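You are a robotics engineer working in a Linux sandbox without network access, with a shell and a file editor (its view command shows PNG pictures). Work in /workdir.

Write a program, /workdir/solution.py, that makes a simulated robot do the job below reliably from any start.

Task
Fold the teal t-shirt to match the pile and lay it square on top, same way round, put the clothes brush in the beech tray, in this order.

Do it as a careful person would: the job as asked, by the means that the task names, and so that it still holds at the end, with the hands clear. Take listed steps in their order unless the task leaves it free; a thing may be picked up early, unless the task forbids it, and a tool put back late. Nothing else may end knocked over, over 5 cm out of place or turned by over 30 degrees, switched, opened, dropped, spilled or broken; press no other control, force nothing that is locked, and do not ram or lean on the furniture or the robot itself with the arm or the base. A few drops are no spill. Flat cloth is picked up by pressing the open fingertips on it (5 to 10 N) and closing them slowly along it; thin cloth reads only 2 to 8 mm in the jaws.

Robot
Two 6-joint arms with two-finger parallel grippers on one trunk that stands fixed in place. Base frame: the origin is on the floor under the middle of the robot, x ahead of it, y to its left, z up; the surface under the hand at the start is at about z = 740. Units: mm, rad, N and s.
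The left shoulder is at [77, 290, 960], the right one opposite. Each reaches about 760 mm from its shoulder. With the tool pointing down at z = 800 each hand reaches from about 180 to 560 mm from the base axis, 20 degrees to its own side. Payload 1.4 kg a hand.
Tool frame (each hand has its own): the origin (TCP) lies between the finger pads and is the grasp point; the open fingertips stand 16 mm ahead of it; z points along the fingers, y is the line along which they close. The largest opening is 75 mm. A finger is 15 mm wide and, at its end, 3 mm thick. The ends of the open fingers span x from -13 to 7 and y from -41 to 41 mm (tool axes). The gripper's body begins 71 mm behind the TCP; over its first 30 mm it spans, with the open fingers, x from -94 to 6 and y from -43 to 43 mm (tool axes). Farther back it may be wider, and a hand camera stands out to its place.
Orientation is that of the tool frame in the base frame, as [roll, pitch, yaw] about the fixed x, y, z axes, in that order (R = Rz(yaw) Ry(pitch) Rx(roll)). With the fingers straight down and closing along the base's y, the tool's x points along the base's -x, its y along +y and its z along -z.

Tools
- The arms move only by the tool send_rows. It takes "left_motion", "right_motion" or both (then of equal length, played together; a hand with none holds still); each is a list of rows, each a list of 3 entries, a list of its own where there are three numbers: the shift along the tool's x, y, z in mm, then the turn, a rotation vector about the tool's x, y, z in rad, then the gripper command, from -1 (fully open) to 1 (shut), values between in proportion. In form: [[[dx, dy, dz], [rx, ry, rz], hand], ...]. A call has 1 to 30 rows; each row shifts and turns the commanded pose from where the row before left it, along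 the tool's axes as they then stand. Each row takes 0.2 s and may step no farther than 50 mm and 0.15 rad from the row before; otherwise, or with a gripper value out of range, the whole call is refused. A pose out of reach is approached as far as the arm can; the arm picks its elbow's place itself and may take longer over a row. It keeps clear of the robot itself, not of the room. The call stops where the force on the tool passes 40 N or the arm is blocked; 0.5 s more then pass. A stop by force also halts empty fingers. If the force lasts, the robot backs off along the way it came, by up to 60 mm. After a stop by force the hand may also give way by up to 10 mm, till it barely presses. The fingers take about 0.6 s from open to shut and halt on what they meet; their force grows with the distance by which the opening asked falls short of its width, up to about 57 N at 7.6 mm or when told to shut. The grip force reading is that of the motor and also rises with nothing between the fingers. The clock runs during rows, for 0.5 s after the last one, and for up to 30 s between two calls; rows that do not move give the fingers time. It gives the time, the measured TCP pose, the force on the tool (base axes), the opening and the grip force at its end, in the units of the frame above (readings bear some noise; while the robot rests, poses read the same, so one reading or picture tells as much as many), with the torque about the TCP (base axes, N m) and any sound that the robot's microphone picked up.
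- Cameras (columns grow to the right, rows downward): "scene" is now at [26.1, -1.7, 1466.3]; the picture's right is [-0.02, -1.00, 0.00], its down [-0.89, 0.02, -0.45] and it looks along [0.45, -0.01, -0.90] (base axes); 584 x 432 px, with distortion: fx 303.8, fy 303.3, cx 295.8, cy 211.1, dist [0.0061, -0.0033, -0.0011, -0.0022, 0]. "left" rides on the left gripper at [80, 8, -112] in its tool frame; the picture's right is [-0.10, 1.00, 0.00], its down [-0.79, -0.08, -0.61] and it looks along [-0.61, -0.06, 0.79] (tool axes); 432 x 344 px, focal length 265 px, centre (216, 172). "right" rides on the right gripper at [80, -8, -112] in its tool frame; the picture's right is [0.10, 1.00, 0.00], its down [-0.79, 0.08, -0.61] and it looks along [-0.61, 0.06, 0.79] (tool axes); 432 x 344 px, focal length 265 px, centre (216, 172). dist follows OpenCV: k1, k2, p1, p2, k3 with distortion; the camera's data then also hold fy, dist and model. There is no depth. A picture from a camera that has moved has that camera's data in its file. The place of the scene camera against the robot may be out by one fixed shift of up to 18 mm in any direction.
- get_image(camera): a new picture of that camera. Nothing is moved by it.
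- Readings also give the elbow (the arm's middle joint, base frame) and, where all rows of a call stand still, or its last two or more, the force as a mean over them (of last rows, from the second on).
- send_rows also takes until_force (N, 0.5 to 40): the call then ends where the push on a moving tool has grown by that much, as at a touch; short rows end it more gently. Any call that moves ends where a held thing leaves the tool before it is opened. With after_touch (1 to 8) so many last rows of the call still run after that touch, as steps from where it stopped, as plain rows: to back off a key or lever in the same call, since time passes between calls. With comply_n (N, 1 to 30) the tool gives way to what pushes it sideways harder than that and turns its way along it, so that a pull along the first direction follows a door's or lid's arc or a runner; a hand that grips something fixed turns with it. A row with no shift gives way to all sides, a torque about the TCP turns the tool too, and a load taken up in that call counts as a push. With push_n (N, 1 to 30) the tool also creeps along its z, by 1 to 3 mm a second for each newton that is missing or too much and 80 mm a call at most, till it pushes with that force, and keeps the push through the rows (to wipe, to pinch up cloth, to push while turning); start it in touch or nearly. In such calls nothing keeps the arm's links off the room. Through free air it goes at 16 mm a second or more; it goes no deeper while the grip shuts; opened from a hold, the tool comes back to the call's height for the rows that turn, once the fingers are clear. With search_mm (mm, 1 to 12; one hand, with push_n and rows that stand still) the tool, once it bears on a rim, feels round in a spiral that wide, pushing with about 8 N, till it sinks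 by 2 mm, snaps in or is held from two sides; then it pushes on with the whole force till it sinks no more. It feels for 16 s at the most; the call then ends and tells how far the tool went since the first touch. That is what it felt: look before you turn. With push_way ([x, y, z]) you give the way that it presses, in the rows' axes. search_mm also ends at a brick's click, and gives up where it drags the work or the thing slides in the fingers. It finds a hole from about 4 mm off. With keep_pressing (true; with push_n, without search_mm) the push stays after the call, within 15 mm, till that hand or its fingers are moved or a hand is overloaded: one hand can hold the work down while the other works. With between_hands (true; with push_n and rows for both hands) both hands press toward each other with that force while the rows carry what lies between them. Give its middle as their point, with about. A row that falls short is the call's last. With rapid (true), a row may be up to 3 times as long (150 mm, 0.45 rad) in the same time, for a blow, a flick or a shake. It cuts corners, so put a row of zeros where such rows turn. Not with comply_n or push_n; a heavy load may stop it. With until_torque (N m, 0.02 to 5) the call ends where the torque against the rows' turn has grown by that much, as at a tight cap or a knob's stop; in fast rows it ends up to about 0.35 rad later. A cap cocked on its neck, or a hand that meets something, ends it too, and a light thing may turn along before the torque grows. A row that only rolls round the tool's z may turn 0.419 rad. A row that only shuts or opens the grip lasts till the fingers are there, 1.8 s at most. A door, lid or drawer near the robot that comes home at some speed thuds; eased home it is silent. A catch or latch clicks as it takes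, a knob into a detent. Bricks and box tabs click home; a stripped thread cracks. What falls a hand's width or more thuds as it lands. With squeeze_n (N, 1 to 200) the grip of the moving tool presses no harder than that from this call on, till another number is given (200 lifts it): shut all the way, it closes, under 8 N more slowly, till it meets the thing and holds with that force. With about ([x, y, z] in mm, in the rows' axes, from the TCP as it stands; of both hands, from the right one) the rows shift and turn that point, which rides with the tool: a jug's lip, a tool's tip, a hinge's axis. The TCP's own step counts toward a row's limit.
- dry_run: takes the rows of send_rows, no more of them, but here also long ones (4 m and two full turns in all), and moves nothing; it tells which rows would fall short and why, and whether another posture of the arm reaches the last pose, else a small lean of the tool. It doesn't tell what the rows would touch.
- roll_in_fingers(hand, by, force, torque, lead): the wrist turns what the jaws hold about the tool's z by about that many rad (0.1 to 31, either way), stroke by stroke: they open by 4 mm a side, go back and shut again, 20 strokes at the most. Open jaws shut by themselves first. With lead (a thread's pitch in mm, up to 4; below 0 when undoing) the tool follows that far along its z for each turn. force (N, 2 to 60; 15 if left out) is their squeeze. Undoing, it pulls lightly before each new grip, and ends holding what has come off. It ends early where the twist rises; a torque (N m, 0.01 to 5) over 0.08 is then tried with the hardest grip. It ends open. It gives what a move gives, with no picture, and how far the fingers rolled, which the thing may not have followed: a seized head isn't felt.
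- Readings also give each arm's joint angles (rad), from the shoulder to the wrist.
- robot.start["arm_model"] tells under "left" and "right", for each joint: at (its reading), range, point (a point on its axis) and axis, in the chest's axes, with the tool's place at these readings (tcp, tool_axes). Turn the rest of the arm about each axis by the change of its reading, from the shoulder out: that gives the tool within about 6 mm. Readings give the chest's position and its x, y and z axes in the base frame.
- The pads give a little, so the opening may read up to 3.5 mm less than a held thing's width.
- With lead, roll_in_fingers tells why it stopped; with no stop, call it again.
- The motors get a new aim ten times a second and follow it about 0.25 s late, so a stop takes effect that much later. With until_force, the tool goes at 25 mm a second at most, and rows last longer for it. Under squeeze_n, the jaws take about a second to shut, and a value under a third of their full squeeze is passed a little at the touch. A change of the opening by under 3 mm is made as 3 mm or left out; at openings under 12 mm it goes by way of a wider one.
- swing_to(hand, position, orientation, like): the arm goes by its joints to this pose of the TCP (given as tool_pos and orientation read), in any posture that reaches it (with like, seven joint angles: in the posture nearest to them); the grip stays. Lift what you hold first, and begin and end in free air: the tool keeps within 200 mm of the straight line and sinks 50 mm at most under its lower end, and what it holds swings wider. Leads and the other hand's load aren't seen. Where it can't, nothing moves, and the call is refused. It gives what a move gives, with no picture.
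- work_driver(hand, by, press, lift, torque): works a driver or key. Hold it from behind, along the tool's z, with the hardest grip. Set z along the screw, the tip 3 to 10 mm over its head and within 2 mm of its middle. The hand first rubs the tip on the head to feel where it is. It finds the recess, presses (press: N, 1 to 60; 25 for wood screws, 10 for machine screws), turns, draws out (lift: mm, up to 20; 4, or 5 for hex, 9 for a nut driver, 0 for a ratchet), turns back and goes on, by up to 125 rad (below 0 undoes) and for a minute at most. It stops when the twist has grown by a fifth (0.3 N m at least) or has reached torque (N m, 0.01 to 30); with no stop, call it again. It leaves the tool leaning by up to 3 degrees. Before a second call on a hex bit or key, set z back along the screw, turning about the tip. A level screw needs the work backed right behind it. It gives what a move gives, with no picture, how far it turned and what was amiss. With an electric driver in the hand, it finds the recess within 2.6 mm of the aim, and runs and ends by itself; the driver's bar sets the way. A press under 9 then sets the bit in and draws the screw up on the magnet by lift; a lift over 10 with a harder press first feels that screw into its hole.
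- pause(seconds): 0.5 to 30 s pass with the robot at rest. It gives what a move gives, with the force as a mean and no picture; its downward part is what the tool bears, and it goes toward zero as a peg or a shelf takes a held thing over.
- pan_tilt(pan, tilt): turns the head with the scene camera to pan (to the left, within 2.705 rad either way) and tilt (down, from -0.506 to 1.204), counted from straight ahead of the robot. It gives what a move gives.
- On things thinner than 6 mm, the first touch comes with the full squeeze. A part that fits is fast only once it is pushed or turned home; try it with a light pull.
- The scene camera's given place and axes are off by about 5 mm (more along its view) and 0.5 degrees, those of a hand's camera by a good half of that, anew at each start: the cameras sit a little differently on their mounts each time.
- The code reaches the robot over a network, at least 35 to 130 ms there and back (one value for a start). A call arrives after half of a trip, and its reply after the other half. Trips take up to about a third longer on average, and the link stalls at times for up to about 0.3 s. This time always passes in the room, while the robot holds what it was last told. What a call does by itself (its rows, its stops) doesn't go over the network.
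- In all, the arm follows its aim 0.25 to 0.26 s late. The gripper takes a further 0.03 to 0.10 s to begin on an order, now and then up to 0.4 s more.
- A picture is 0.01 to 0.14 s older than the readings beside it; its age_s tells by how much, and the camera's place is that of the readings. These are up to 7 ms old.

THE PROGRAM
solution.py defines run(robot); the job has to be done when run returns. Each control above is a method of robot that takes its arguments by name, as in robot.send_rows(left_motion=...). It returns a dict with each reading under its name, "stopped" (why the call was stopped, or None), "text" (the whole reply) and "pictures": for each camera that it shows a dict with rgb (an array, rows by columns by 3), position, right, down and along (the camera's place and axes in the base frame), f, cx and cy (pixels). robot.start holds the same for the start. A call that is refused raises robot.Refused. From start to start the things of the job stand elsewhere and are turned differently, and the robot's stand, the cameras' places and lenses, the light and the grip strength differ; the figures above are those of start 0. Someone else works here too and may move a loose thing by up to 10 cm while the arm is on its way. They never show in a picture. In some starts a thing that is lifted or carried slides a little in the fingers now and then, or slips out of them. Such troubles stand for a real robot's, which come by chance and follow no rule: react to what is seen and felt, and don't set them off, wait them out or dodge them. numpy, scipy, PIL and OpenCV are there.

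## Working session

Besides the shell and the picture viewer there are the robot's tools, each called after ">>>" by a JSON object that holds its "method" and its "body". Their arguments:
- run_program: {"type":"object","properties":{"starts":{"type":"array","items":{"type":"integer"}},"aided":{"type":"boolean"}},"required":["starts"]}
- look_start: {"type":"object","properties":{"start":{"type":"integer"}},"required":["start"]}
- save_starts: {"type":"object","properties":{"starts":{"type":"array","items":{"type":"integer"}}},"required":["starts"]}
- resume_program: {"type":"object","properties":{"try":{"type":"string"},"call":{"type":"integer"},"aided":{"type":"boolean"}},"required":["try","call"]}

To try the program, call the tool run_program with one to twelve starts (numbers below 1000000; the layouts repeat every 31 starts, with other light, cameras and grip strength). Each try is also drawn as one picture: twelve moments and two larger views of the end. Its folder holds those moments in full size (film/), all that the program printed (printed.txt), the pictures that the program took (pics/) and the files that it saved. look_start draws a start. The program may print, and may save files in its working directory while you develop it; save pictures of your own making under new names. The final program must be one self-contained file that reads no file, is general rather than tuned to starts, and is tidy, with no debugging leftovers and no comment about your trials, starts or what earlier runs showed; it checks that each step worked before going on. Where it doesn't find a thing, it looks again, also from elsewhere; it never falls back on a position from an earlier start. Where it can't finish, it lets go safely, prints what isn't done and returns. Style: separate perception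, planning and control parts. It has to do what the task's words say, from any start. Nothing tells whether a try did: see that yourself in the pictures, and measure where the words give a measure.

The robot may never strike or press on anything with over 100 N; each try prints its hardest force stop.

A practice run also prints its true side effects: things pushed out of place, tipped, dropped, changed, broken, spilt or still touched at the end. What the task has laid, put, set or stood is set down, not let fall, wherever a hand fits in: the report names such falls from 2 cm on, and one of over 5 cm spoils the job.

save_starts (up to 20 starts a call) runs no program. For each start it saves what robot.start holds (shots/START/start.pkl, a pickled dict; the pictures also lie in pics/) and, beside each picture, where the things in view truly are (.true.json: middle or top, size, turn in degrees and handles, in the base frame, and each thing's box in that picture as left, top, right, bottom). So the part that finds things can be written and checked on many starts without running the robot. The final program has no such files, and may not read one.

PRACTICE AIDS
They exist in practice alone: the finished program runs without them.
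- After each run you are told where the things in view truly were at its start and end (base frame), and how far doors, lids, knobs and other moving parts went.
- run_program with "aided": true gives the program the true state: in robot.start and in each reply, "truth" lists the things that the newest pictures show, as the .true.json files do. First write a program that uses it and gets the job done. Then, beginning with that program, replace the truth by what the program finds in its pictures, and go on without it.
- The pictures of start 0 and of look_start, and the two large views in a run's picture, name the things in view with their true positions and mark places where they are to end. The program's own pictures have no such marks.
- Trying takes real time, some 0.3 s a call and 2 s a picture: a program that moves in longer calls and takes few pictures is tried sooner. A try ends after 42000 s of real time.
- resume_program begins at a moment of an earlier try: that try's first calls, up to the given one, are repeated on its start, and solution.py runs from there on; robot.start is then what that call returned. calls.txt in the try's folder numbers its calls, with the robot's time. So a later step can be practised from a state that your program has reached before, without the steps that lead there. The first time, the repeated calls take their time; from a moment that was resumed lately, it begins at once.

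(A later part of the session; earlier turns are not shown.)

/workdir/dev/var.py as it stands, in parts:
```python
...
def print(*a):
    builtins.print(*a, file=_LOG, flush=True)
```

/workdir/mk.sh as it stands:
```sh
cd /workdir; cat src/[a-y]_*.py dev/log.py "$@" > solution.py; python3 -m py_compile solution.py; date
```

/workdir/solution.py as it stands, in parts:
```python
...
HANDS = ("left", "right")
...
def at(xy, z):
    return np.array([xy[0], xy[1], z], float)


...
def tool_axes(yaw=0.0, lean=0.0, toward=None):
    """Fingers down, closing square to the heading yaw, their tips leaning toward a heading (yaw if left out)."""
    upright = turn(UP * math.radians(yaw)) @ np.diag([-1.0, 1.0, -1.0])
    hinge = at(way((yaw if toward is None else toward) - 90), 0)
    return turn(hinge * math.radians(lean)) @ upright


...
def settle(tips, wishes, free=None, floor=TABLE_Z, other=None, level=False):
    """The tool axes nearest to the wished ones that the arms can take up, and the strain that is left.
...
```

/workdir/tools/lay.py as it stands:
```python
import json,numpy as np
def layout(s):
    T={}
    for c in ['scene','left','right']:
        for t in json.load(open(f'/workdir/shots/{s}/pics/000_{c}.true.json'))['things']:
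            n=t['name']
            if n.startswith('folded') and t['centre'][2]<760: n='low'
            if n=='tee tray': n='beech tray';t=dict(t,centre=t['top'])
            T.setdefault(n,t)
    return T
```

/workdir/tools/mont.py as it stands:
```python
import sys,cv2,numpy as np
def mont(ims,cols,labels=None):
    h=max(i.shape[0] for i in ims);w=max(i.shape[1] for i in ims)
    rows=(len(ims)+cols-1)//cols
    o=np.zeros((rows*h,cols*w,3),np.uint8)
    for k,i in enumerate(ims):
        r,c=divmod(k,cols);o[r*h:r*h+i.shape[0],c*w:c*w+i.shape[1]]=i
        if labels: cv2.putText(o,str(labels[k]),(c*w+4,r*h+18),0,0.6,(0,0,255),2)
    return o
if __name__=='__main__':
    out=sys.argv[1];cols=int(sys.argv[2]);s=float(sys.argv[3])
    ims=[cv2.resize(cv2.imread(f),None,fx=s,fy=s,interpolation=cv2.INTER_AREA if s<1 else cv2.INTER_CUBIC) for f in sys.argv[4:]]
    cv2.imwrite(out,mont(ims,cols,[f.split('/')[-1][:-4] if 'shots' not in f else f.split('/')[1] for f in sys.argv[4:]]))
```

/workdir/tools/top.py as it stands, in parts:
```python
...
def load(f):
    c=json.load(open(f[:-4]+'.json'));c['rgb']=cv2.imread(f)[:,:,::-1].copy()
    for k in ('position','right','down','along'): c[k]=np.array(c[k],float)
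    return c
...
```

```bash
cd /workdir && cat dev/log.py dev/g1.py dev/g2.py dev/e12.py; cat tools/fake.py
```

```text
import time, builtins, os
_LOG = open("log.txt", "w") if os.getcwd() != "/workdir" else None
VARIANT_F = {303.8: 0, 285.2: 1, 287.4: 2, 233.2: 3, 235.1: 4, 303.0: 5, 262.6: 6, 267.3: 7, 288.2: 8, 285.3: 9, 263.4: 10, 294.4: 11}
_T0 = time.time()
_N = [0]
TRUTH = {}


def log(*a):
    builtins.print(*a, file=_LOG, flush=True)


def variant(robot):
    f = robot.start["pictures"]["scene"]["f"] if "scene" in robot.start.get("pictures", {}) else robot.get_image(camera="scene")["pictures"]["scene"]["f"]
    return VARIANT_F.get(f, 0)


def _send(self, poses, old=Hands.send):
    import traceback
    ok = old(self, poses)
    _N[0] += 1
    L = self.reply
    tag = ">".join(f.name for f in traceback.extract_stack()[-4:-1] if f.name not in ("move", "run", "<module>"))
    log(f"#{_N[0]} {tag} t={L['time_s']} wall={time.time()-_T0:.0f}", L['stopped'] or "")
    for h in poses[0]:
        p, R = self.pose(h)
        log(f"    {h[0]} tip={p.round()} err={np.round(p-poses[-1][h][0])} rot={np.degrees(norm(rotvec_of(R @ poses[-1][h][1].T))):.0f} z={R[:,2].round(2)} y={R[:,1].round(2)} F={np.round(L[h+'_ft_force'])} op={L[h+'_opening']} gf={L[h+'_grasp_force']:.0f}")
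    extra = [l for l in L["text"].split("\n") if not l.startswith(("time_s", "left_", "right_", "left joints", "right joints", "chest", "head"))]
    if extra:
        log("   TEXT", extra)
    return ok


def _leg(self, start, stop, old=Hands.leg):
    out = old(self, start, stop)
    if self.strain > 0.03:
        log("   !! strain", round(self.strain, 2), {h: np.round(p).tolist() for h, p in stop.tips.items()})
    return out


Hands.send, Hands.leg = _send, _leg


def pic(c, cam="scene", tag=""):
    r = c.robot.get_image(camera=cam)
    _N[0] += 1
    T = r.get("truth", [])
    log(f"#{_N[0]} pic {cam} {tag}")
    for t in T if isinstance(T, list) else T.get("things", []):
        TRUTH[t["name"]] = t
        if t["name"] == "teal t-shirt" and cam == "scene":
            I = lambda v: np.array(v).astype(int).tolist()
            log("   truth c", I(t["centre"]), "own", I(t["own_corners"]), "neck", I(t["neck"]), "top", t["top_z"], "open", t["lies_open"], "cor", I(np.array(t["corners"])[:, :2]))
    return r["pictures"][cam]


def park(c):
    up = {h: np.array([max(c.aim[h][0][0], 270), c.aim[h][0][1], max(c.aim[h][0][2], 870)]) for h in HANDS}
    c.move(Stop(up, pace=45), Stop(dict(left=at((320, 400), 930), right=at((320, -380), 930)), dict(left=tool_axes(20), right=tool_axes(-15)), pace=48))


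def bar(mid, th, L, z):
    e = way(th) * L / 2
    return {"left": at(np.array(mid) + e, z), "right": at(np.array(mid) - e, z)}


def level(hand, xy, yaw, lean=0):
    return settle({hand: at(xy, 742)}, {hand: tool_axes(yaw, lean)}, at(way(yaw + 90), 0), level=True)[0]


def japan(c, hem, th, zrev=925, L=432, back=165, taper=0):
    p = np.array([222., 119])
    c.pinch({"right": p}, level("right", p, 5), 38)
    c.move(Stop({"right": at((240, 115), 775)}, pace=15), Stop({"right": at((265, 95), 790)}, {"right": tool_axes(15, 35, 80)}))
    p = np.array([559., 92])
    c.pinch({"left": p}, level("left", p, 0), 38)
    mid, d = hem + way(th) * L / 2, way(th - 90)
    A = lambda l, r: dict(left=l, right=r)
    K = lambda s, z, a, **k: Stop(bar(mid + s * d, th, L, z), A(tool_axes(th - 5, a, th - 90), tool_axes(th + 5, a, th - 90)), free=at(way(th), 0), **k)
    c.move(Stop({"left": at(p, 800)}, pace=20),
           Stop(bar((425, 90), 15, 360, 840), A(tool_axes(15, 15, 0), tool_axes(25, 30, 60))),
           Stop(bar((420, 110), 42, 405, 940), A(tool_axes(40, 20, 0), tool_axes(45, 20, 30))),
           Stop(bar((np.array([420, 110]) + mid + 65 * d) / 2, (42 + th) / 2 + 4, L - 4, 1060), A(tool_axes(th / 2 + 20, 35, 0), tool_axes(th / 2 + 35, 30, 0))),
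           K(back - 100, 1140, 45), K(back - 160, 1150, 45, pace=15))
    sr = back + 15 + 1011 - zrev
    c.move(K(back - 135, 1110, 42, pace=15), K(back + 15, 1011, 35, pace=22), K(sr, zrev, 35, pace=22))
    c.move(K(sr / 2, (zrev + 755) / 2 + 15, 30, pace=20), K(25, 772, 20, pace=20), K(0, 752, 20, pace=10))
    c.move(K(-3, 758, 20, opening=30, rows=3), K(-25, 778, 15, pace=10), K(-20, 830, 5))
    park(c)
    global FAKE
    FAKE = [at(hem + a * way(th) + b * d, 742) for a in (-18, 445) for b in (0, 210)]
    pic(c, tag="strip")




from scipy.interpolate import PchipInterpolator
PILE = np.array([306., -395])


def curve(K, keys, step=22, **k):
    keys = np.array(keys, float)
    s = np.r_[0, np.cumsum(np.linalg.norm(np.diff(keys, axis=0) * [1, 1, 1, 2], axis=1))]
    return [K(*p, pace=49, **k) for p in PchipInterpolator(s, keys)(np.linspace(0, s[-1], int(s[-1] / step) + 2)[1:])]


def away(c):
    c.move(Stop(dict(left=at((320, 400), 930), right=at((300, -480), 960)), dict(left=tool_axes(20), right=tool_axes(-35)), pace=48))


def grab(c, mid, th, span, opening=46, press=7, taut=2, top=744):
    P = {h: p[:2] for h, p in bar(mid, th + 90, span, 0).items()}
    R0, bad = settle({k: at(P[k], 745) for k in P}, dict(left=tool_axes(th - 90, 10), right=tool_axes(th - 75, 10)), at(way(th), 0), level=True)
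    c.pinch(P, R0, opening, top=top, clear=26, press=press)
    a, b = c.tip("left")[:2], c.tip("right")[:2]
    L = norm(a - b) + taut

    def K(x, y, z, phi, L=L, **k):
        Z = turn(UP * math.radians(phi - th))
        return Stop(bar((x, y), phi + 90, L, z), {h: Z @ R0[h] for h in HANDS}, free=at(way(phi - 90), 0), **k)

    return K, (a + b) / 2, L


def rect(th):
    Q = np.array(TRUTH["teal t-shirt"]["corners"])[:, :2]
    u, d = way(th), way(th - 90)
    Q = Q[np.argsort(Q @ u)]
    return [q[np.argsort(q @ d)] for q in (Q[:2], Q[2:])]


def brush_away(c):
    B = lambda xy, z, o=None, **k: Stop({"left": at(xy, z)}, {"left": tool_axes(24)}, o, **k)
    c.move(B((303, 333), 820, 75), B((303, 333), 752, pace=15))
    try:
        c.move(B((303, 333), 752, 0), B((303, 333), 752, rows=5), B((303, 333), 765, pace=15), B((260, 560), 765), B((260, 560), 752, pace=12))
    except Trouble:
        pass
    p = c.tip("left")[:2]
    c.move(B(p, 755, 75), B(p, 850), B((320, 400), 930))


def halve(c, th, u1, H, uf=228, inset=15):
    global FAKE
    u, d = way(th), way(th - 90)
    a, b = rect(th)
    th = heading(b.mean(0) - a.mean(0))
    u = way(th)
    W = (norm(a[1] - a[0]) + norm(b[1] - b[0])) / 2
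    K, m, L = grab(c, a.mean(0) + u1 * u, th, W - 2 * inset, opening=42)
    F = lambda s, h: (*(m - s * u), 740 + h, th)
    end = 2 * u1 - 25
    c.move(K(*F(5, 25), pace=10), *curve(K, [F(5, 25), F(0.35 * u1, 0.8 * H), F(0.95 * u1, H), F(1.5 * u1, 0.75 * H), F(end, 24)], 20))
    c.move(K(*F(end, 26), opening=32, rows=3), K(*F(end + 6, 55), L=L + 20, pace=10), K(*F(end - 20, 95), L=L + 40))
    park(c)
    FAKE = [at(m - (end + 12) * u + s * u + t * d, 742) for s in (0, 290) for t in (-105, 105)]
    pic(c, tag="cuff")
    K, m, L = grab(c, m - (end - (uf - u1) + 14) * u, th, W - 2 * inset - 4, opening=34, top=750, press=5)
    end = 2 * (uf - u1) - 10
    c.move(K(*F(3, 32), pace=10), *curve(K, [F(3, 32), F(0.4 * end, 85), F(0.8 * end, 60), F(end, 26)], 14))
    c.move(K(*F(end, 28), opening=32, rows=3), K(*F(end + 6, 58), L=L + 20, pace=10), K(*F(end - 20, 95), L=L + 40))
    park(c)
    FAKE = [at(m - (end + 12) * u + s * u + t * d, 742) for s in (0, 225) for t in (-105, 105)]
    pic(c, tag="packet")


def carry(c, th, depth, tilt, gap=12, ride=8):
    a, b = rect(th)
    th = heading(b.mean(0) - a.mean(0))
    u = way(th)
    L = norm(b[1] - b[0]) - 40
    inner = bar(b.mean(0) - depth * u, th + 90, L, 740 + ride)
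    R0, bad = settle(inner, dict(left=tool_axes(th - 90, 10), right=tool_axes(th - 80, 10)), at(u, 0), level=True)

    def S(o, t, dz=0, **k):
        R = {h: turn(at(way(th - 90), 0) * math.radians(-t)) @ R0[h] for h in HANDS}
        return Stop({h: inner[h] + R[h][:, 1] * o / 2 + UP * dz for h in HANDS}, R, k.pop("jaw", o), **k)

    o0 = depth + gap
    t0 = math.degrees(math.asin((ride + 2) / o0))
    c.move(S(o0, t0, 90, pace=48), S(o0, t0, 35, pace=18))
    for h in HANDS:
        inner[h][:2] += np.clip(0.6 * (c.aim[h][0] - c.tip(h))[:2], -6, 6)
    c.move(S(o0, t0, 4, pace=6), S(o0, t0, 2, press=4), *[S(o, t, dz, press=5) for o, t, dz in zip(np.linspace(o0, 14, 7)[1:], np.linspace(t0, tilt, 7)[1:], np.linspace(0, -4, 6))],
           S(8, tilt, -3, jaw=0, press=4), S(8, tilt, 0, jaw=0, rows=4, press=3))
    log("NOTE grips", c.opening("left"), c.opening("right"))
    p, q = c.tip("left")[:2], c.tip("right")[:2]
    m, L = (p + q) / 2, norm(p - q) + 2

    def K(x, y, z, phi, L=L, t=0, **k):
        Z = turn(UP * math.radians(phi - th))
        return Stop(bar((x, y), phi + 90, L, z), {h: Z @ turn(at(way(th - 90), 0) * math.radians(-t)) @ R0[h] for h in HANDS}, free=at(way(phi - 90), 0), **k)

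    px, py = PILE
    c.move(K(*m, 775, th, t=tilt / 2, pace=10), *curve(K, [(*m, 775, th), (*(m - 50 * u), 890, th), (*(m - 130 * u), 1000, th - 10), (px + 30, py + 170, 1035, 35), (px - 75, py, 1030, 0)], 20))
    pic(c, tag="hang")
    c.move(*curve(K, [(px - 75, py, 1030, 0), (px - 85, py, 985, 0), (px + 10, py, 935, 0), (px + 75, py, 850, 0), (px + 92, py, 797, 0)], 16, floor=781))
    x, y, z = px + 92, py, 797
    c.move(K(x + 4, y, z + 3, 0, opening=36, rows=3, floor=781), K(x + 12, y, z + 40, 0, L=L + 20, pace=10), K(x - 20, y + 10, z + 90, 0, L=L + 60))
    away(c)
    pic(c, tag="end")


def run(robot):
    v = variant(robot)
    log("variant", v)
    c = Hands(robot)
    try:
        park(c)
        brush_away(c)
        japan(c, np.array([310., -15]), 80, back=172)
        halve(c, 80, *[(150, 135), (150, 150), (170, 155), (170, 170)][v % 4])
        carry(c, 80, [30, 42][v // 2 % 2], [12, 35][v // 4])
    except Trouble:
        pic(c, tag="abort")
"""Runs solution.py on a kinematic stand-in, to catch slips of the pen and poses out of reach."""
import sys,pickle,numpy as np,importlib.util
from scipy.spatial.transform import Rotation as Rot
sp=importlib.util.spec_from_file_location('solution','/workdir/solution.py');S=importlib.util.module_from_spec(sp);sys.modules['solution']=S;sp.loader.exec_module(S)
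def margin(a): return min((516.2-a.stretch)/100,2.059-a.lift,3.054-a.bend,1.536-abs(a.nod),1.536-abs(a.sway),2.059-abs(a.roll))
class Fake:
    class Refused(Exception):pass
    def __init__(s,k):
        s.start=pickle.load(open(f'/workdir/shots/{k}/start.pkl','rb'));s.d=dict(s.start);s.n=0
    def send_rows(s,**a):
        s.d=dict(s.d);A={};s.n+=1
        n=len(a.get('left_motion',a.get('right_motion')))
        for h in('left','right'):
            p=np.array(s.d[h+'_tool_pos']);R=Rot.from_euler('xyz',s.d[h+'_orientation']).as_matrix()
            if h+'_motion' not in a: A[h]=[S.Arm(h,p+R@S.FINGERTIP,R)]*n;continue
            rows=a[h+'_motion'];assert len(rows)<=30
            A[h]=[]
            for d,r,g in rows:
                k=3 if a.get('rapid') else 1
                assert np.linalg.norm(d)<=50*k and np.linalg.norm(r)<=.15*k and abs(g)<=1,(d,r,g)
                p=p+R@d;R=R@Rot.from_rotvec(r).as_matrix();A[h].append(S.Arm(h,p+R@S.FINGERTIP,R))
            w=min(A[h],key=margin)
            if margin(w)<0: print('   !! OUT OF REACH call',S._N[0]+1,h,round(margin(w),2),w.tip.round(),np.round([w.stretch,w.bend,w.nod,w.sway,w.roll],2))
            w=max(A[h],key=lambda a:a.strain(700)[6:].max());b=w.strain(700)[6:].max()*120
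            if b>8: print('   !! PLATE call',S._N[0]+1,h,round(b),w.tip.round())
            s.d[h+'_tool_pos']=p;s.d[h+'_orientation']=Rot.from_matrix(R).as_euler('xyz');s.d[h+'_opening']=max(3,(1-g)*37.5);s.d[h+'_grasp_force']=57*(g>.99)
        g=[l.gaps_to(r).min() for l,r in zip(A['left'],A['right'])];i=int(np.argmin(g))
        if g[i]<15: print('   !! GAP call',S._N[0]+1,round(g[i]),A['left'][i].tip.round(),A['right'][i].tip.round())
        s.d['time_s']=round(s.d['time_s']+.2*n+.6,1)
        return s.d
    def get_image(s,camera): return dict(s.d,truth=[dict(name="teal t-shirt",centre=[400,0,745],own_corners=[[675,200,742]]*4,neck=[380,20,745],top_z=0,lies_open=0,corners=getattr(S,'FAKE',[[470,275,742],[470,-195,742],[255,-195,742],[255,275,742]]))])
    def pan_tilt(s,**k): return s.d
    def pause(s,**k): return s.d
if __name__=='__main__':
    for k in sys.argv[1:]: S.run(Fake(int(k)))
```

View /workdir/start0/pics/000_scene.png

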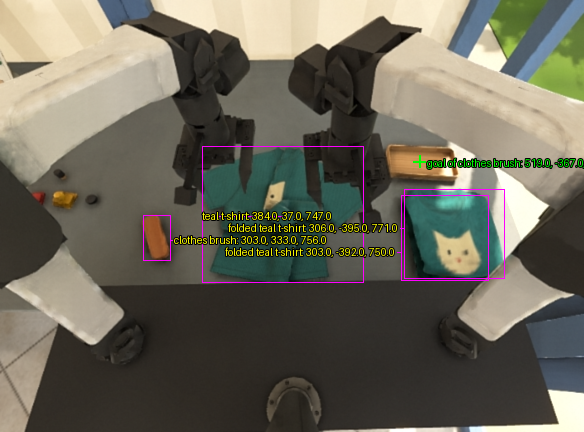

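```bash
cd /workdir && cat tools/raw.py tools/top.py tools/sum.py; ls runs | head -20; ls runs/001*/pics | head; python3 tools/lay.py | head -50; cat shots/0/pics/*scene*.true.json | head -c 3000
```

```text
"""raw.py RUN tag:x0,x1,y0,y1[,z] ... : rectified crops of the scene pictures logged with these tags, one row per tag"""
import sys,glob,re,cv2,numpy as np
sys.path.insert(0,'/workdir/tools')
from top import *
import argparse
a=argparse.ArgumentParser();a.add_argument('run');a.add_argument('t',nargs='+');a.add_argument('-k',type=int,nargs='*');a.add_argument('-w',type=int,default=320);a.add_argument('-c',type=int,default=0);a=a.parse_args()
D=[d for d in sorted(glob.glob(f'/workdir/runs/{a.run}_*'),key=lambda d:[int(x) for x in re.findall(r'\d+',d)]) if not a.k or int(re.findall(r'\d+',d)[1]) in a.k]
rows=[]
for t in a.t:
    tag,b=t.split(':');b=[float(x) for x in b.split(',')];ims=[];lab=[]
    for d in D:
        tags=[(l.split()+[''])[3] for l in open(d+'/log.txt') if re.match(r'#\d+ pic scene',l)]
        F=sorted(glob.glob(d+'/pics/*scene.png'))[-len(tags):]
        I=[i for i,x in enumerate(tags) if x==tag] or [-1]
        ims.append(top(load(F[I[-1]]),*b[:4],a.w/(b[3]-b[2]),(b+[748])[4]));lab.append(re.findall(r'\d+',d)[1]+' '+tags[I[-1]])
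    rows.append(mont(ims,a.c or len(D),lab))
w=min(r.shape[1] for r in rows)
cv2.imwrite('/workdir/v/a.png',np.vstack([r[:,:w] for r in rows]))
import sys,cv2,json,numpy as np
sys.path.insert(0,'/workdir/tools')
from mont import mont
def load(f):
    c=json.load(open(f[:-4]+'.json'));c['rgb']=cv2.imread(f)[:,:,::-1].copy()
    for k in ('position','right','down','along'): c[k]=np.array(c[k],float)
    return c
def proj(c,P):
    d=P-c['position'];z=d@c['along'];x=d@c['right']/z;y=d@c['down']/z
    k1,k2,p1,p2,k3=c.get('dist',[0]*5);r=x*x+y*y;g=1+k1*r+k2*r*r+k3*r**3
    return c['f']*(x*g+2*p1*x*y+p2*(r+2*x*x))+c['cx'],c.get('fy',c['f'])*(y*g+p1*(r+2*y*y)+2*p2*x*y)+c['cy']
def top(c,x0=130,x1=830,y0=-620,y1=520,s=0.8,z=742,grid=True):
    X,Y=np.meshgrid(np.arange(x1,x0,-1/s),np.arange(y1,y0,-1/s),indexing='ij')
    u,v=proj(c,np.stack([X,Y,X*0+z],-1))
    o=cv2.remap(c['rgb'][:,:,::-1],u.astype('f4'),v.astype('f4'),cv2.INTER_CUBIC)
    o=(255*(o/255.)**0.75).astype('u1')
    if grid:
        for x in range(0,1000,50):
            for y in range(-700,700,50):
                cv2.circle(o,(int((y1-y)*s),int((x1-x)*s)),1 if x%100==0 and y%100==0 else 0,(0,255,255),-1)
        for x in range(0,1000,100): cv2.putText(o,str(x),(0,int((x1-x)*s)+4),0,.38,(0,255,255))
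        for y in range(-700,700,100): cv2.putText(o,str(y),(int((y1-y)*s)-12,o.shape[0]-3),0,.38,(0,255,255))
    return o
if __name__=='__main__':
    import argparse,glob
    a=argparse.ArgumentParser();a.add_argument('f',nargs='+');a.add_argument('-c',type=int,default=2);a.add_argument('-s',type=float,default=.7)
    a.add_argument('-b',type=float,nargs=4,default=[130,830,-620,520]);a.add_argument('-z',type=float,default=742);a.add_argument('-o',default='/workdir/v/a.png')
    a=a.parse_args()
    cv2.imwrite(a.o,mont([top(load(f),*a.b,a.s,a.z) for f in a.f],a.c,[f.split('/')[1][:14]+' '+f.split('/')[-1][:3] for f in a.f]))
import sys,glob,re
for d in sorted(glob.glob(f'/workdir/runs/{sys.argv[1]}_*'),key=lambda d:int(re.findall(r'\d+',d)[1])):
    L=open(d+'/log.txt').read().split('\n');o=[d.split('/')[-1]];w=''
    for i,l in enumerate(L):
        if l.startswith('#'): n=l.split()[0];m=re.search(r'wall=(\d+)',l);w=m[1] if m else w
        if l.startswith('#') and 'pinch t=' in l:
            x=[]
            for k in L[i+1:i+3]:
                m=re.search(r'op=(\S+) gf=(\S+)',k)
                if not m: break
                if float(m[1])<20: x.append(m[1]+('' if float(m[2])>30 else f'(gf{m[2]})'))
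            if x: o.append(n+':'+'/'.join(x))
        if l.startswith(('   TEXT','   !!','NOTE')): o.append(f'\n    [{n} {l.strip()[:230]}]'.replace('out of reach, approached as far as the arm can','short'))
    print(*o,'wall',w)
002_start1
003_start0
005_start0
005_start31
005_start62
005_start93
006_start0
006_start124
006_start155
006_start186
006_start217
006_start31
006_start62
006_start93
007_start0
007_start124
007_start155
007_start186
007_start217
007_start248
{"time_s": 0.0, "things": [{"name": "teal t-shirt", "centre": [384.0, 37.0, 747.0], "corners": [[406.0, -206.0, 743.0], [586.0, -24.0, 744.0], [487.0, 270.0, 743.0], [220.0, 198.0, 742.0]], "top_z": 787.0, "own_corners": [[220.0, 198.0, 742.0], [202.0, -86.0, 742.0], [418.0, -202.0, 743.0], [496.0, 262.0, 743.0]], "lies_open": 0.67, "neck": [573.0, 9.0, 746.0], "box": [202, 146, 363, 282]}, {"name": "clothes brush", "centre": [303.0, 333.0, 756.0], "size": [40.0, 120.0, 32.0], "yaw": 114.0, "tilt": 0, "foot_top_z": [740.0, 772.0], "box": [143, 215, 170, 260]}, {"name": "tee tray", "top": [519.0, -367.0, 745.0], "size": [180.0, 90.0], "yaw": -95.0}, {"name": "folded teal t-shirt", "centre": [306.0, -395.0, 771.0], "size": [215.0, 244.0, 21.0], "yaw": -91.0, "tilt": 0, "foot_top_z": [761.0, 781.0], "box": [404, 189, 504, 278]}, {"name": "folded teal t-shirt", "centre": [303.0, -392.0, 750.0], "size": [215.0, 244.0, 21.0], "yaw": -93.0, "tilt": 0, "foot_top_z": [738.0, 762.0], "box": [401, 195, 488, 280]}]}ls: cannot access 'runs/001*/pics': No such file or directory
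```

```bash
cd /workdir && python3 - <<'E'
import json,glob,numpy as np
for k in range(20):
    T={}
    for f in glob.glob(f'shots/{k}/pics/*.true.json'):
        for t in json.load(open(f))['things']:
            if t['name']=='folded teal t-shirt' and t['centre'][2]<760: continue
            T[t['name']]=t
    s=T['teal t-shirt'];p=T.get('folded teal t-shirt');b=T.get('clothes brush');y=T.get('tee tray')
    I=lambda v:tuple(int(x) for x in v[:2])
    print(k,'pile',I(p['centre']),p['yaw']+90,'neck',I(s['neck']),'own',[I(c) for c in s['own_corners']],'brush',b and (I(b['centre']),b['yaw']),'tray',y and (I(y['top']),y['yaw']+90))
E
ls runs/005_start0/pics runs/002_start1/pics | head -30; python3 tools/top.py $(ls runs/005_start0/pics/*scene.png | head -2) $(ls runs/002_start1/pics/*scene.png | head -2) -s 0.8 -b 130 830 -620 620
```

```text
0 pile (306, -395) -1.0 neck (573, 9) own [(220, 198), (202, -86), (418, -202), (496, 262)] brush ((303, 333), 114.0) tray ((519, -367), -5.0)
1 pile (311, -351) 5.0 neck (627, 27) own [(274, 217), (256, -67), (472, -183), (550, 281)] brush ((266, 273), -1.0) tray ((575, -381), 12.0)
2 pile (313, -376) 3.0 neck (611, 35) own [(260, 229), (238, -55), (453, -174), (537, 290)] brush ((289, 319), -147.0) tray ((524, -376), 2.0)
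3 pile (411, -357) 1.0 neck (686, 24) own [(337, 222), (312, -61), (525, -183), (614, 280)] brush ((392, 383), 70.0) tray ((750, -297), -15.0)
4 pile (359, -341) 0.0 neck (639, 68) own [(286, 257), (268, -27), (484, -143), (562, 321)] brush ((423, 406), -74.0) tray None
5 pile (361, -311) 1.0 neck (623, 59) own [(270, 249), (252, -36), (468, -152), (546, 312)] brush ((455, 420), 103.0) tray ((617, -215), -20.0)
6 pile (310, -354) -2.0 neck (639, 5) own [(303, 223), (261, -59), (467, -193), (583, 264)] brush ((281, 395), 95.0) tray ((619, -286), -30.0)
7 pile (307, -304) 1.0 neck (614, 46) own [(264, 245), (239, -38), (454, -159), (541, 303)] brush ((424, 396), 6.0) tray ((550, -203), -10.0)
8 pile (357, -292) -1.0 neck (691, 101) own [(317, 245), (334, -39), (563, -128), (582, 343)] brush ((487, 446), -88.0) tray None
9 pile (312, -393) 6.0 neck (573, -41) own [(220, 148), (202, -136), (418, -252), (496, 212)] brush ((549, 315), 99.0) tray None
10 pile (312, -294) 2.0 neck (570, 134) own [(215, 321), (199, 37), (416, -78), (490, 387)] brush ((310, 463), -21.0) tray ((531, -172), -10.0)
11 pile (411, -302) -1.0 neck (705, 65) own [(355, 260), (332, -24), (546, -144), (632, 320)] brush ((431, 441), -138.0) tray ((664, -284), -12.0)
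12 pile (361, -416) 1.0 neck (623, 9) own [(270, 199), (252, -86), (468, -202), (546, 262)] brush ((429, 329), 33.0) tray ((625, -296), 14.0)
13 pile (361, -343) 3.0 neck (618, 22) own [(267, 215), (246, -69), (461, -188), (543, 277)] brush ((400, 425), -41.0) tray ((651, -310), -20.0)
14 pile (361, -311) 1.0 neck (642, 50) own [(290, 241), (270, -43), (486, -160), (566, 304)] brush ((371, 373), -37.0) tray None
15 pile (301, -420) 2.0 neck (560, -45) own [(203, 137), (190, -147), (409, -259), (478, 207)] brush ((351, 287), 56.0) tray ((617, -312), 37.0)
16 pile (357, -476) 3.0 neck (697, -88) own [(351, 114), (322, -169), (534, -293), (629, 168)] brush ((460, 302), -80.0) tray None
17 pile (356, -302) 2.0 neck (658, 65) own [(298, 241), (291, -44), (511, -152), (571, 316)] brush ((445, 414), 134.0) tray ((601, -346), -10.0)
18 pile (305, -397) 1.0 neck (573, -41) own [(220, 148), (202, -136), (418, -252), (496, 212)] brush ((454, 258), 87.0) tray None
19 pile (362, -475) -1.0 neck (653, -98) own [(301, 93), (281, -191), (496, -308), (577, 156)] brush ((366, 276), -103.0) tray None
runs/002_start1/pics:
000_left.json
000_left.png
000_right.json
000_right.png
000_scene.json
000_scene.png

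runs/005_start0/pics:
000_left.json
000_left.png
000_right.json
000_right.png
000_scene.json
000_scene.png
003_left.json
003_left.png
004_right.json
004_right.png
007_left.json
007_left.png
008_right.json
008_right.png
012_scene.json
012_scene.png
015_scene.json
015_scene.png
019_scene.json
019_scene.png
```

View /workdir/v/a.png

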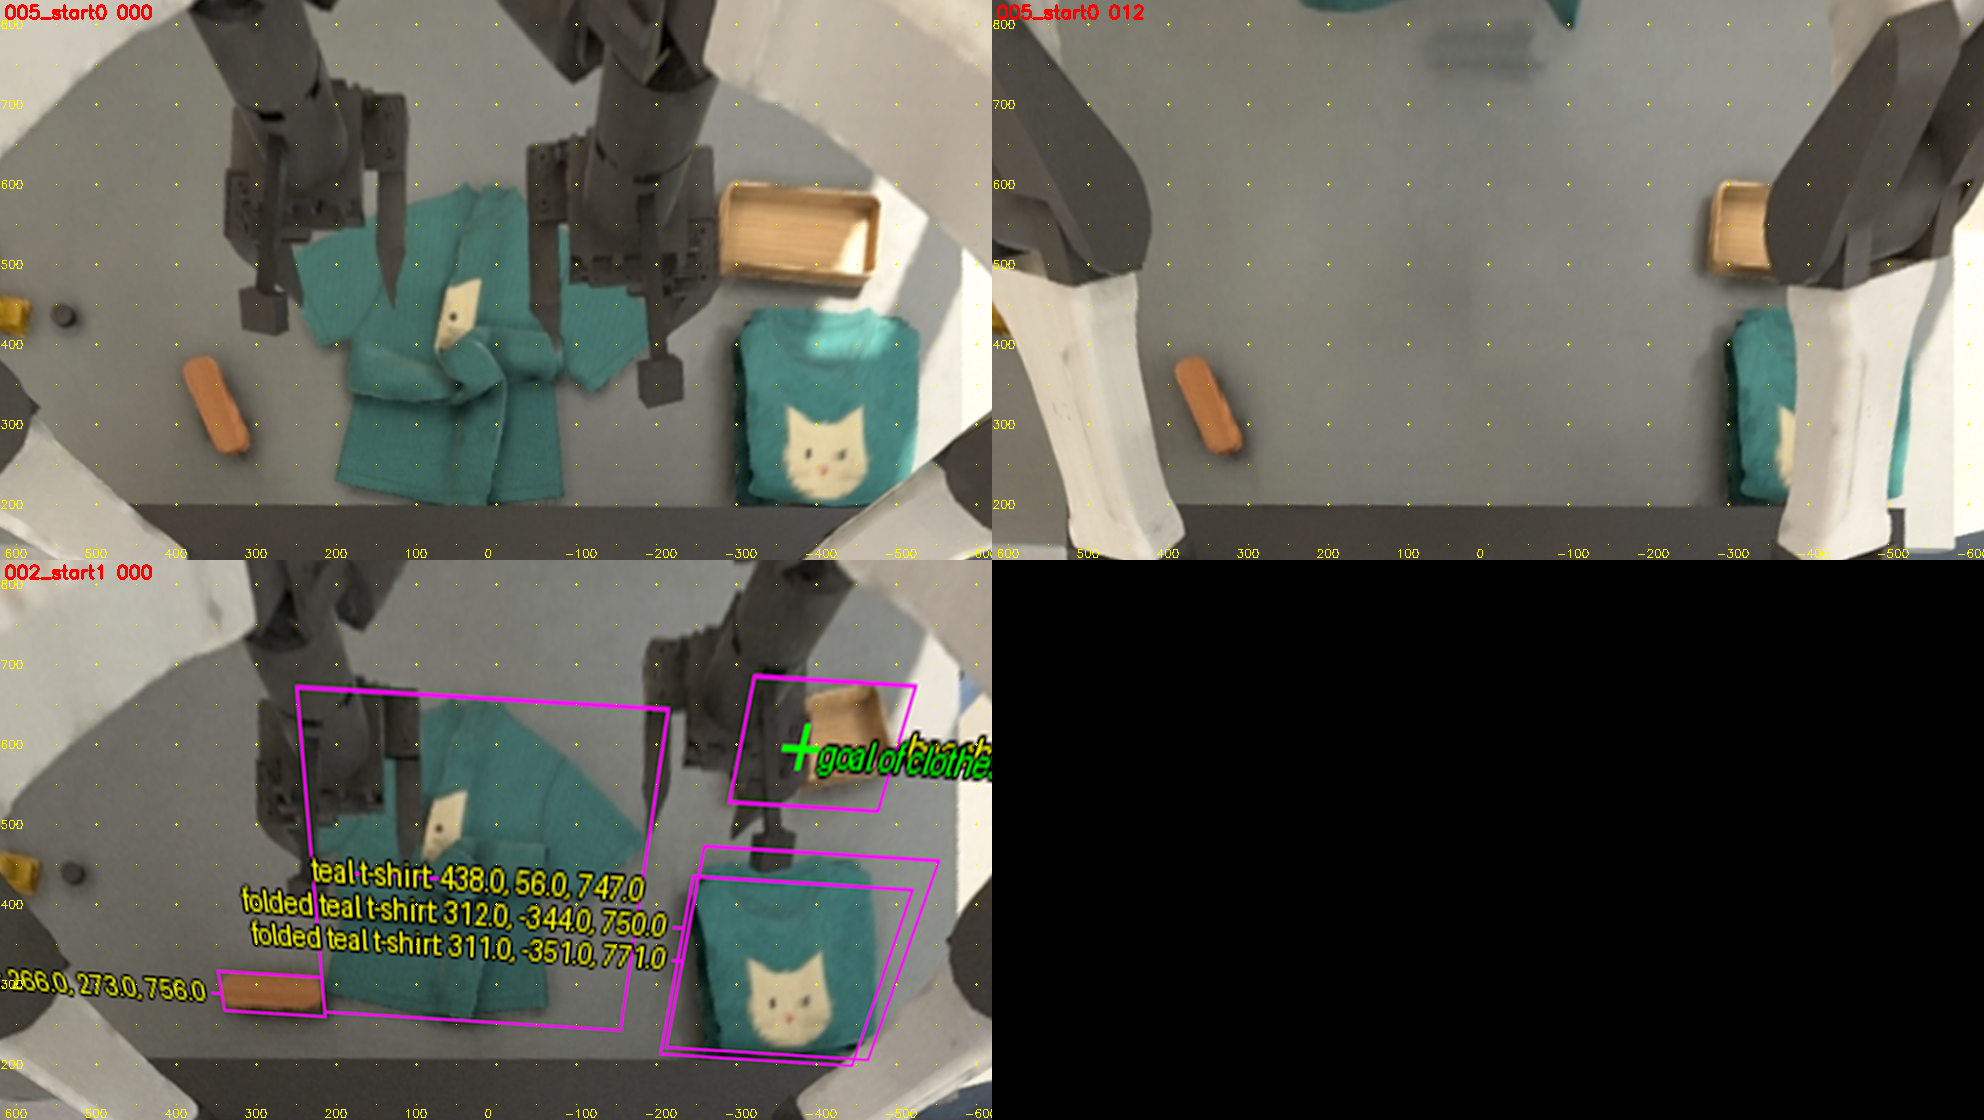

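```bash
cd /workdir
sh mk.sh dev/g1.py dev/g2.py dev/e12.py; cat > /tmp/k.py <<'E'
import sys;sys.path.insert(0,'/workdir')
from solution import *
keys=[(12,1190,30),(185,1050,30),(265,965,30),(130,895,25),(0,793,20)]
for line in (1,-1):
  for far in HANDS:
    near=[h for h in HANDS if h!=far][0]
    print('held line',line,'far hand',far)
    for px in (305,411):
      for yw in (-300,-225,-150,-75,0):
        o=[]
        for s,z,a in keys:
            y=yw+line*(105-s)
            tips={far:at((px+100,y),z),near:at((px-105,y),z)}
            best=None
            for yl in (0,-180):
              for yr in (0,180):
                W=dict(left=tool_axes(yl,a,-90*line),right=tool_axes(yr,a,-90*line))
                if yl or yr: continue
                R,bad=settle(tips,W,np.array([0,1.,0]),781)
            f=lambda h:f"{np.degrees(np.arcsin(-line*R[h][1,2])):3.0f},{np.degrees(np.arcsin(R[h][0,2])):3.0f},{np.degrees(np.arcsin(R[h][0,1])):3.0f}"
            o.append(f"{'!' if bad>.04 else ' '}L{f('left')} R{f('right')}")
        print(px,f'{yw:4d}',' |'.join(o))
E
python3 /tmp/k.py
```

```text
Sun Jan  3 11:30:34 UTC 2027
held line 1 far hand left
305 -300  L 44, 38, 24 R-16, 48, -9 | L 48, 42, 38 R 28, 15,  7 |!L 54, 36, 22 R 30,  0,  0 | L 40, 31, 17 R 18, 12,  5 |!L 31, -1, -0 R 26, -8,-19
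305 -225  L 38, 37, 21 R-17, 52,-13 | L 40, 40, 26 R 15, 31,  7 | L 51, 36, 28 R 26, 10,  4 | L 48,  5, 11 R 17, -9,  6 | L 30,-16,-24 R 22,-14,-25
305 -150  L 36, 31, 16 R-16, 51, -8 | L 37, 30, 16 R  5, 33,  2 | L 45, 26, 16 R 24, 15,  7 | L 33,  0, -2 R 25, 13,  3 | L 29,-17,-23 R 15,-13,-21
305  -75  L 35, 27, 13 R-16, 51, -7 | L 34, 18,  9 R  3, 32,  0 | L 38, 18, 15 R 25, 30, 13 | L 26, -5, -2 R 25,  4,  2 |!L 24,-11,-14 R 12, -8,-20
305    0  L 36, 24, 12 R-24, 39, -6 | L 32,  9,  4 R  2, 32,  0 | L 36,  2, -1 R 24, 21,  5 | L 28, -3, -1 R 20,  7,  3 | L 19,-12,-39 R  9,-14,-12
411 -300  L 41, 48, 33 R 17, 56, 13 |!L 45, 43, 33 R 33,  9,  6 |!L 48, 41, 26 R 30,  0,  0 | L 43, 44, 30 R 20, 19,  6 | L 35, 21, 15 R  6,  6,  8
411 -225  L 40, 44, 24 R  9, 59,  9 | L 47, 42, 32 R 26, 20,  8 |!L 46, 43, 29 R 30,  0,  0 | L 42, 28, 14 R 16, 14,  5 |!L 32, 11,  5 R 20, -0, -0
411 -150  L 34, 44, 23 R  8, 67,  6 | L 44, 36, 25 R 22, 26, 10 | L 46, 40, 29 R 25, 20,  8 | L 40, 18, 17 R 15, 11,  9 | L 35,  0,  9 R 11,  7, 10
411  -75  L 47, 30, 23 R-13, 44,  2 | L 37, 32, 16 R 21, 32, 10 | L 47, 26, 15 R 23, 18,  7 |!L 36, 10,  6 R 25, -1, -0 | L 26, -2, -7 R  9,  8,  2
411    0  L 34, 37, 19 R -7, 63, -2 | L 34, 27, 13 R 16, 37,  8 | L 38, 23, 18 R 24, 22, 11 | L 34,  9,  7 R 17, 28,  8 | L 29, -2,  2 R  2,  7,  6
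held line 1 far hand right
305 -300 !L 49, 15, -4 R 17, 44, 26 | L 65,-15,-14 R 16, 27, -2 |!L 62, 23,  0 R 24, 35, -4 | L 49, -2, 11 R 17, -4, -3 | L 15,-14,-17 R 26, -3, 28
305 -225  L 48, 23, -1 R 14, 49, 28 | L 51,-11, -9 R 15, 16, -3 | L 59,-24,-23 R 21, 15, -1 |!L 30, -1, -5 R 18, -1,  8 | L 13,-14,-17 R 24, -3, 29
305 -150  L 43, 22,  4 R -5, 65, -6 | L 37, 30, 13 R 19, 28,  4 | L 53, -5, -2 R 19,  3,-10 | L 31,  3,-11 R 17, -2,  5 | L 10,-13,-14 R 19, -4, 29
305  -75  L 37, 25, 10 R -9, 54,-11 |!L 36, 13, -1 R 13, 31,  7 |!L 40, -0, -4 R 19,  3, 13 | L 26,  7,  2 R 11, -2,  4 | L  8,-14,-10 R 13,  1, 38
305    0  L 37, 22,  8 R-10, 62, -8 | L 31, 11,  4 R  1, 30,-12 | L 38, -0, -9 R  8,  4, -9 | L 26, 22,  8 R 12,  8,  2 | L -3,-14, 11 R -4,  0, 38
411 -300  L 53, 27,  3 R 21, 49, 28 | L 64, 20, 40 R 16, 30,  4 |!L 60, 30,  7 R 30, 18,  7 | L 58,  1,  4 R 17,  1, 25 |!L 24, -0, -3 R 12,  0, 14
411 -225  L 52, 14,-10 R 14, 56, 26 | L 58, 16, 11 R 20, 29,  2 | L 54, 25, 32 R 21, 28,  8 | L 42,  2,-11 R  8,  3,  1 | L 22,  7,  7 R  0, -1, 12
411 -150  L 45, 10,  2 R -2, 69,  4 |!L 49, 17,  5 R 19, 31,  8 |!L 60,  5,  9 R 27, 10, 18 | L 37, 18, 12 R 11,  7, 13 | L 27, -4,-12 R  1, 10,-14
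411  -75  L 44, 11, -2 R -2, 69,  3 |!L 43, 19,  0 R  8, 31, 13 | L 39, 27,  2 R 22, 33, 19 | L 31, 15, -1 R  6, 30,-12 | L 33,  7, -6 R -0, 27, -9
411    0  L 42, 17,  4 R -9, 72, -6 | L 35, 23,  9 R  1, 34,-10 | L 36, 28,  0 R 25, 33, 19 | L 33, 11,  3 R  2, 30,-11 | L 24,  6,  4 R-12, 29,-10
held line -1 far hand left
305 -300 !L-47, 35, 40 R-17, 46,  6 | L-13, 59, 10 R 36, 19, -7 | L -5, 39, 11 R 33, 24,-12 | L-17, 50, 12 R 28,  7, -1 |!L-47, 35, -9 R 23,  5, -0
305 -225  L-28, 60, 30 R -3, 55, -0 | L -9, 49, 12 R 37, 14, -3 | L -3, 29,  6 R 32, 10, -1 | L -6, 46, 13 R 29, 25,-10 | L-30, 41, 13 R 29,-23, 19
305 -150  L-18, 70, 13 R 18, 49,-11 | L -2, 40, 12 R 33, 27,-13 | L  0, 29,  7 R 35, 11, -3 | L -7, 29,  6 R 28, 11, -0 | L-20, 30,  8 R 26,-22, 16
305  -75  L -9, 74,  7 R 38, 33,-16 | L  2, 29, -5 R 39, 21,  1 | L 10, 12, 11 R 39, -3, 13 | L  6, 16,  3 R 38, -9, 15 | L-14, 17,  5 R 28,-21, 20
305    0  L-10, 62,  8 R 37, 22, -8 | L  1, 30, 12 R 31, 11, -4 | L  8,  4,  9 R 38, -0,  9 | L 12,  8, -2 R 26, 22, -8 | L -4,  0,-38 R -3,-14,-11
411 -300 !L-43, 40, 41 R 13, 53,-15 | L-13, 70, 10 R 36,  6, -0 | L-13, 45, 12 R 34, 15, -5 | L-15, 69, 11 R 30,  4,  2 |!L-43, 43, -3 R 32, 18,  1
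411 -225 !L-39, 42, 47 R 24, 47,-17 | L -4, 67,  3 R 43, 13,  5 | L -1, 42, 12 R 33, 29,-14 | L-15, 49, 13 R 29, 10, -2 |!L-41, 42,  2 R 31,  6,  1
411 -150  L-18, 69, 19 R 30, 36,-17 | L -7, 49, 12 R 38, 14, -1 | L  6, 31,-15 R 32, 30, -2 | L -4, 44, 13 R 29, 27,-11 | L-25, 44, 12 R 22,  6, -1
411  -75  L-14, 74, 12 R 36, 25,-13 | L 18, 51,-20 R 33, 35,-13 | L  6, 30, 11 R 33, 13,  1 | L -3, 29,  9 R 30,  8, -4 | L-15, 38, 15 R 25,  6, -1
411    0  L -9, 72,  6 R 42, 17, -4 | L  1, 34, 10 R 35, 23, -9 | L 25, 33,-19 R 36, 28, -0 | L  2, 30, 11 R 33, 11, -3 | L-12, 29, 10 R 24,  6, -4
held line -1 far hand right
305 -300  L-79,-10, -4 R 31, 47,-24 | L-24, 19, -1 R 32, 14, -6 | L -4, 10, -5 R 34,  5, -2 | L-22, 12, 12 R 26, 16, -6 |!L-45,-10,-41 R 18, 37, -9
305 -225 !L-62, 15,  6 R 28, 41,-20 | L-15, 15, -2 R 32,  4, -3 | L  6, 16, -5 R 35,  2, -2 | L -5,  8, -6 R 31,  6, -4 | L-36,-20,-30 R 22,  9, -2
305 -150  L-34, 47, 18 R 30, 41,-18 | L -3, 39,  1 R 30,  2, -1 | L 12, 16, -3 R 30, -1,  1 | L  3, 10, -5 R 32, -1, -0 | L-18,-16,-17 R 27, -2, -3
305  -75  L-38, 23,  2 R 39, 25,-17 | L  0, 34,  0 R 30,  2, -1 | L 18, 17, -4 R 30, -0,  0 | L 11,  5, -4 R 30, -4,  1 |!L -1, -8,  3 R 11, -7, 14
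305    0  L-24, 39,  6 R 36, 24,-12 | L  2, 32, -0 R 32,  9, -4 | L 24, 21, -5 R 36,  2,  1 | L 20,  7, -3 R 28, -3,  1 | L  9,-14, 12 R 19,-12, 39
411 -300 !L-69, 21, 11 R 31, 47,-26 | L-20, 38,  2 R 32, 20,-10 | L -8, 14, -4 R 37,  3, -1 | L-24, 22,  4 R 27, 17, -3 | L-63, 10, 24 R 20,  1, -0
411 -225  L-55, 30, 11 R 30, 43,-23 | L -1, 52, -1 R 40, 12, -5 | L  6, 20, -6 R 37, 10, -6 | L -9, 19, -5 R 29, 13,  1 | L-39,  6, -1 R 20,  0,  0
411 -150  L-27, 58, 16 R 38, 36,-22 | L  4, 44, -3 R 34, 15, -7 | L 15, 20, -8 R 39,  6, -8 | L  6, 21, -7 R 34, 14, -9 | L-20,  7, -7 R 20, -0, -0
411  -75  L-12, 68,  7 R 31, 38,-18 | L 12, 44, -7 R 32, 21,-10 | L 25, 30,-13 R 38, 14,-13 | L 13, 17, -9 R 38,  6,-10 | L -4,  8, -8 R 28,  3, -6
411    0  L -7, 63,  2 R 34, 37,-19 | L 16, 37, -8 R 34, 27,-13 | L 24, 22,-11 R 38, 23,-18 | L 17, 28, -8 R 34,  9, -7 | L  2,  7, -6 R 29, -2, -2
```

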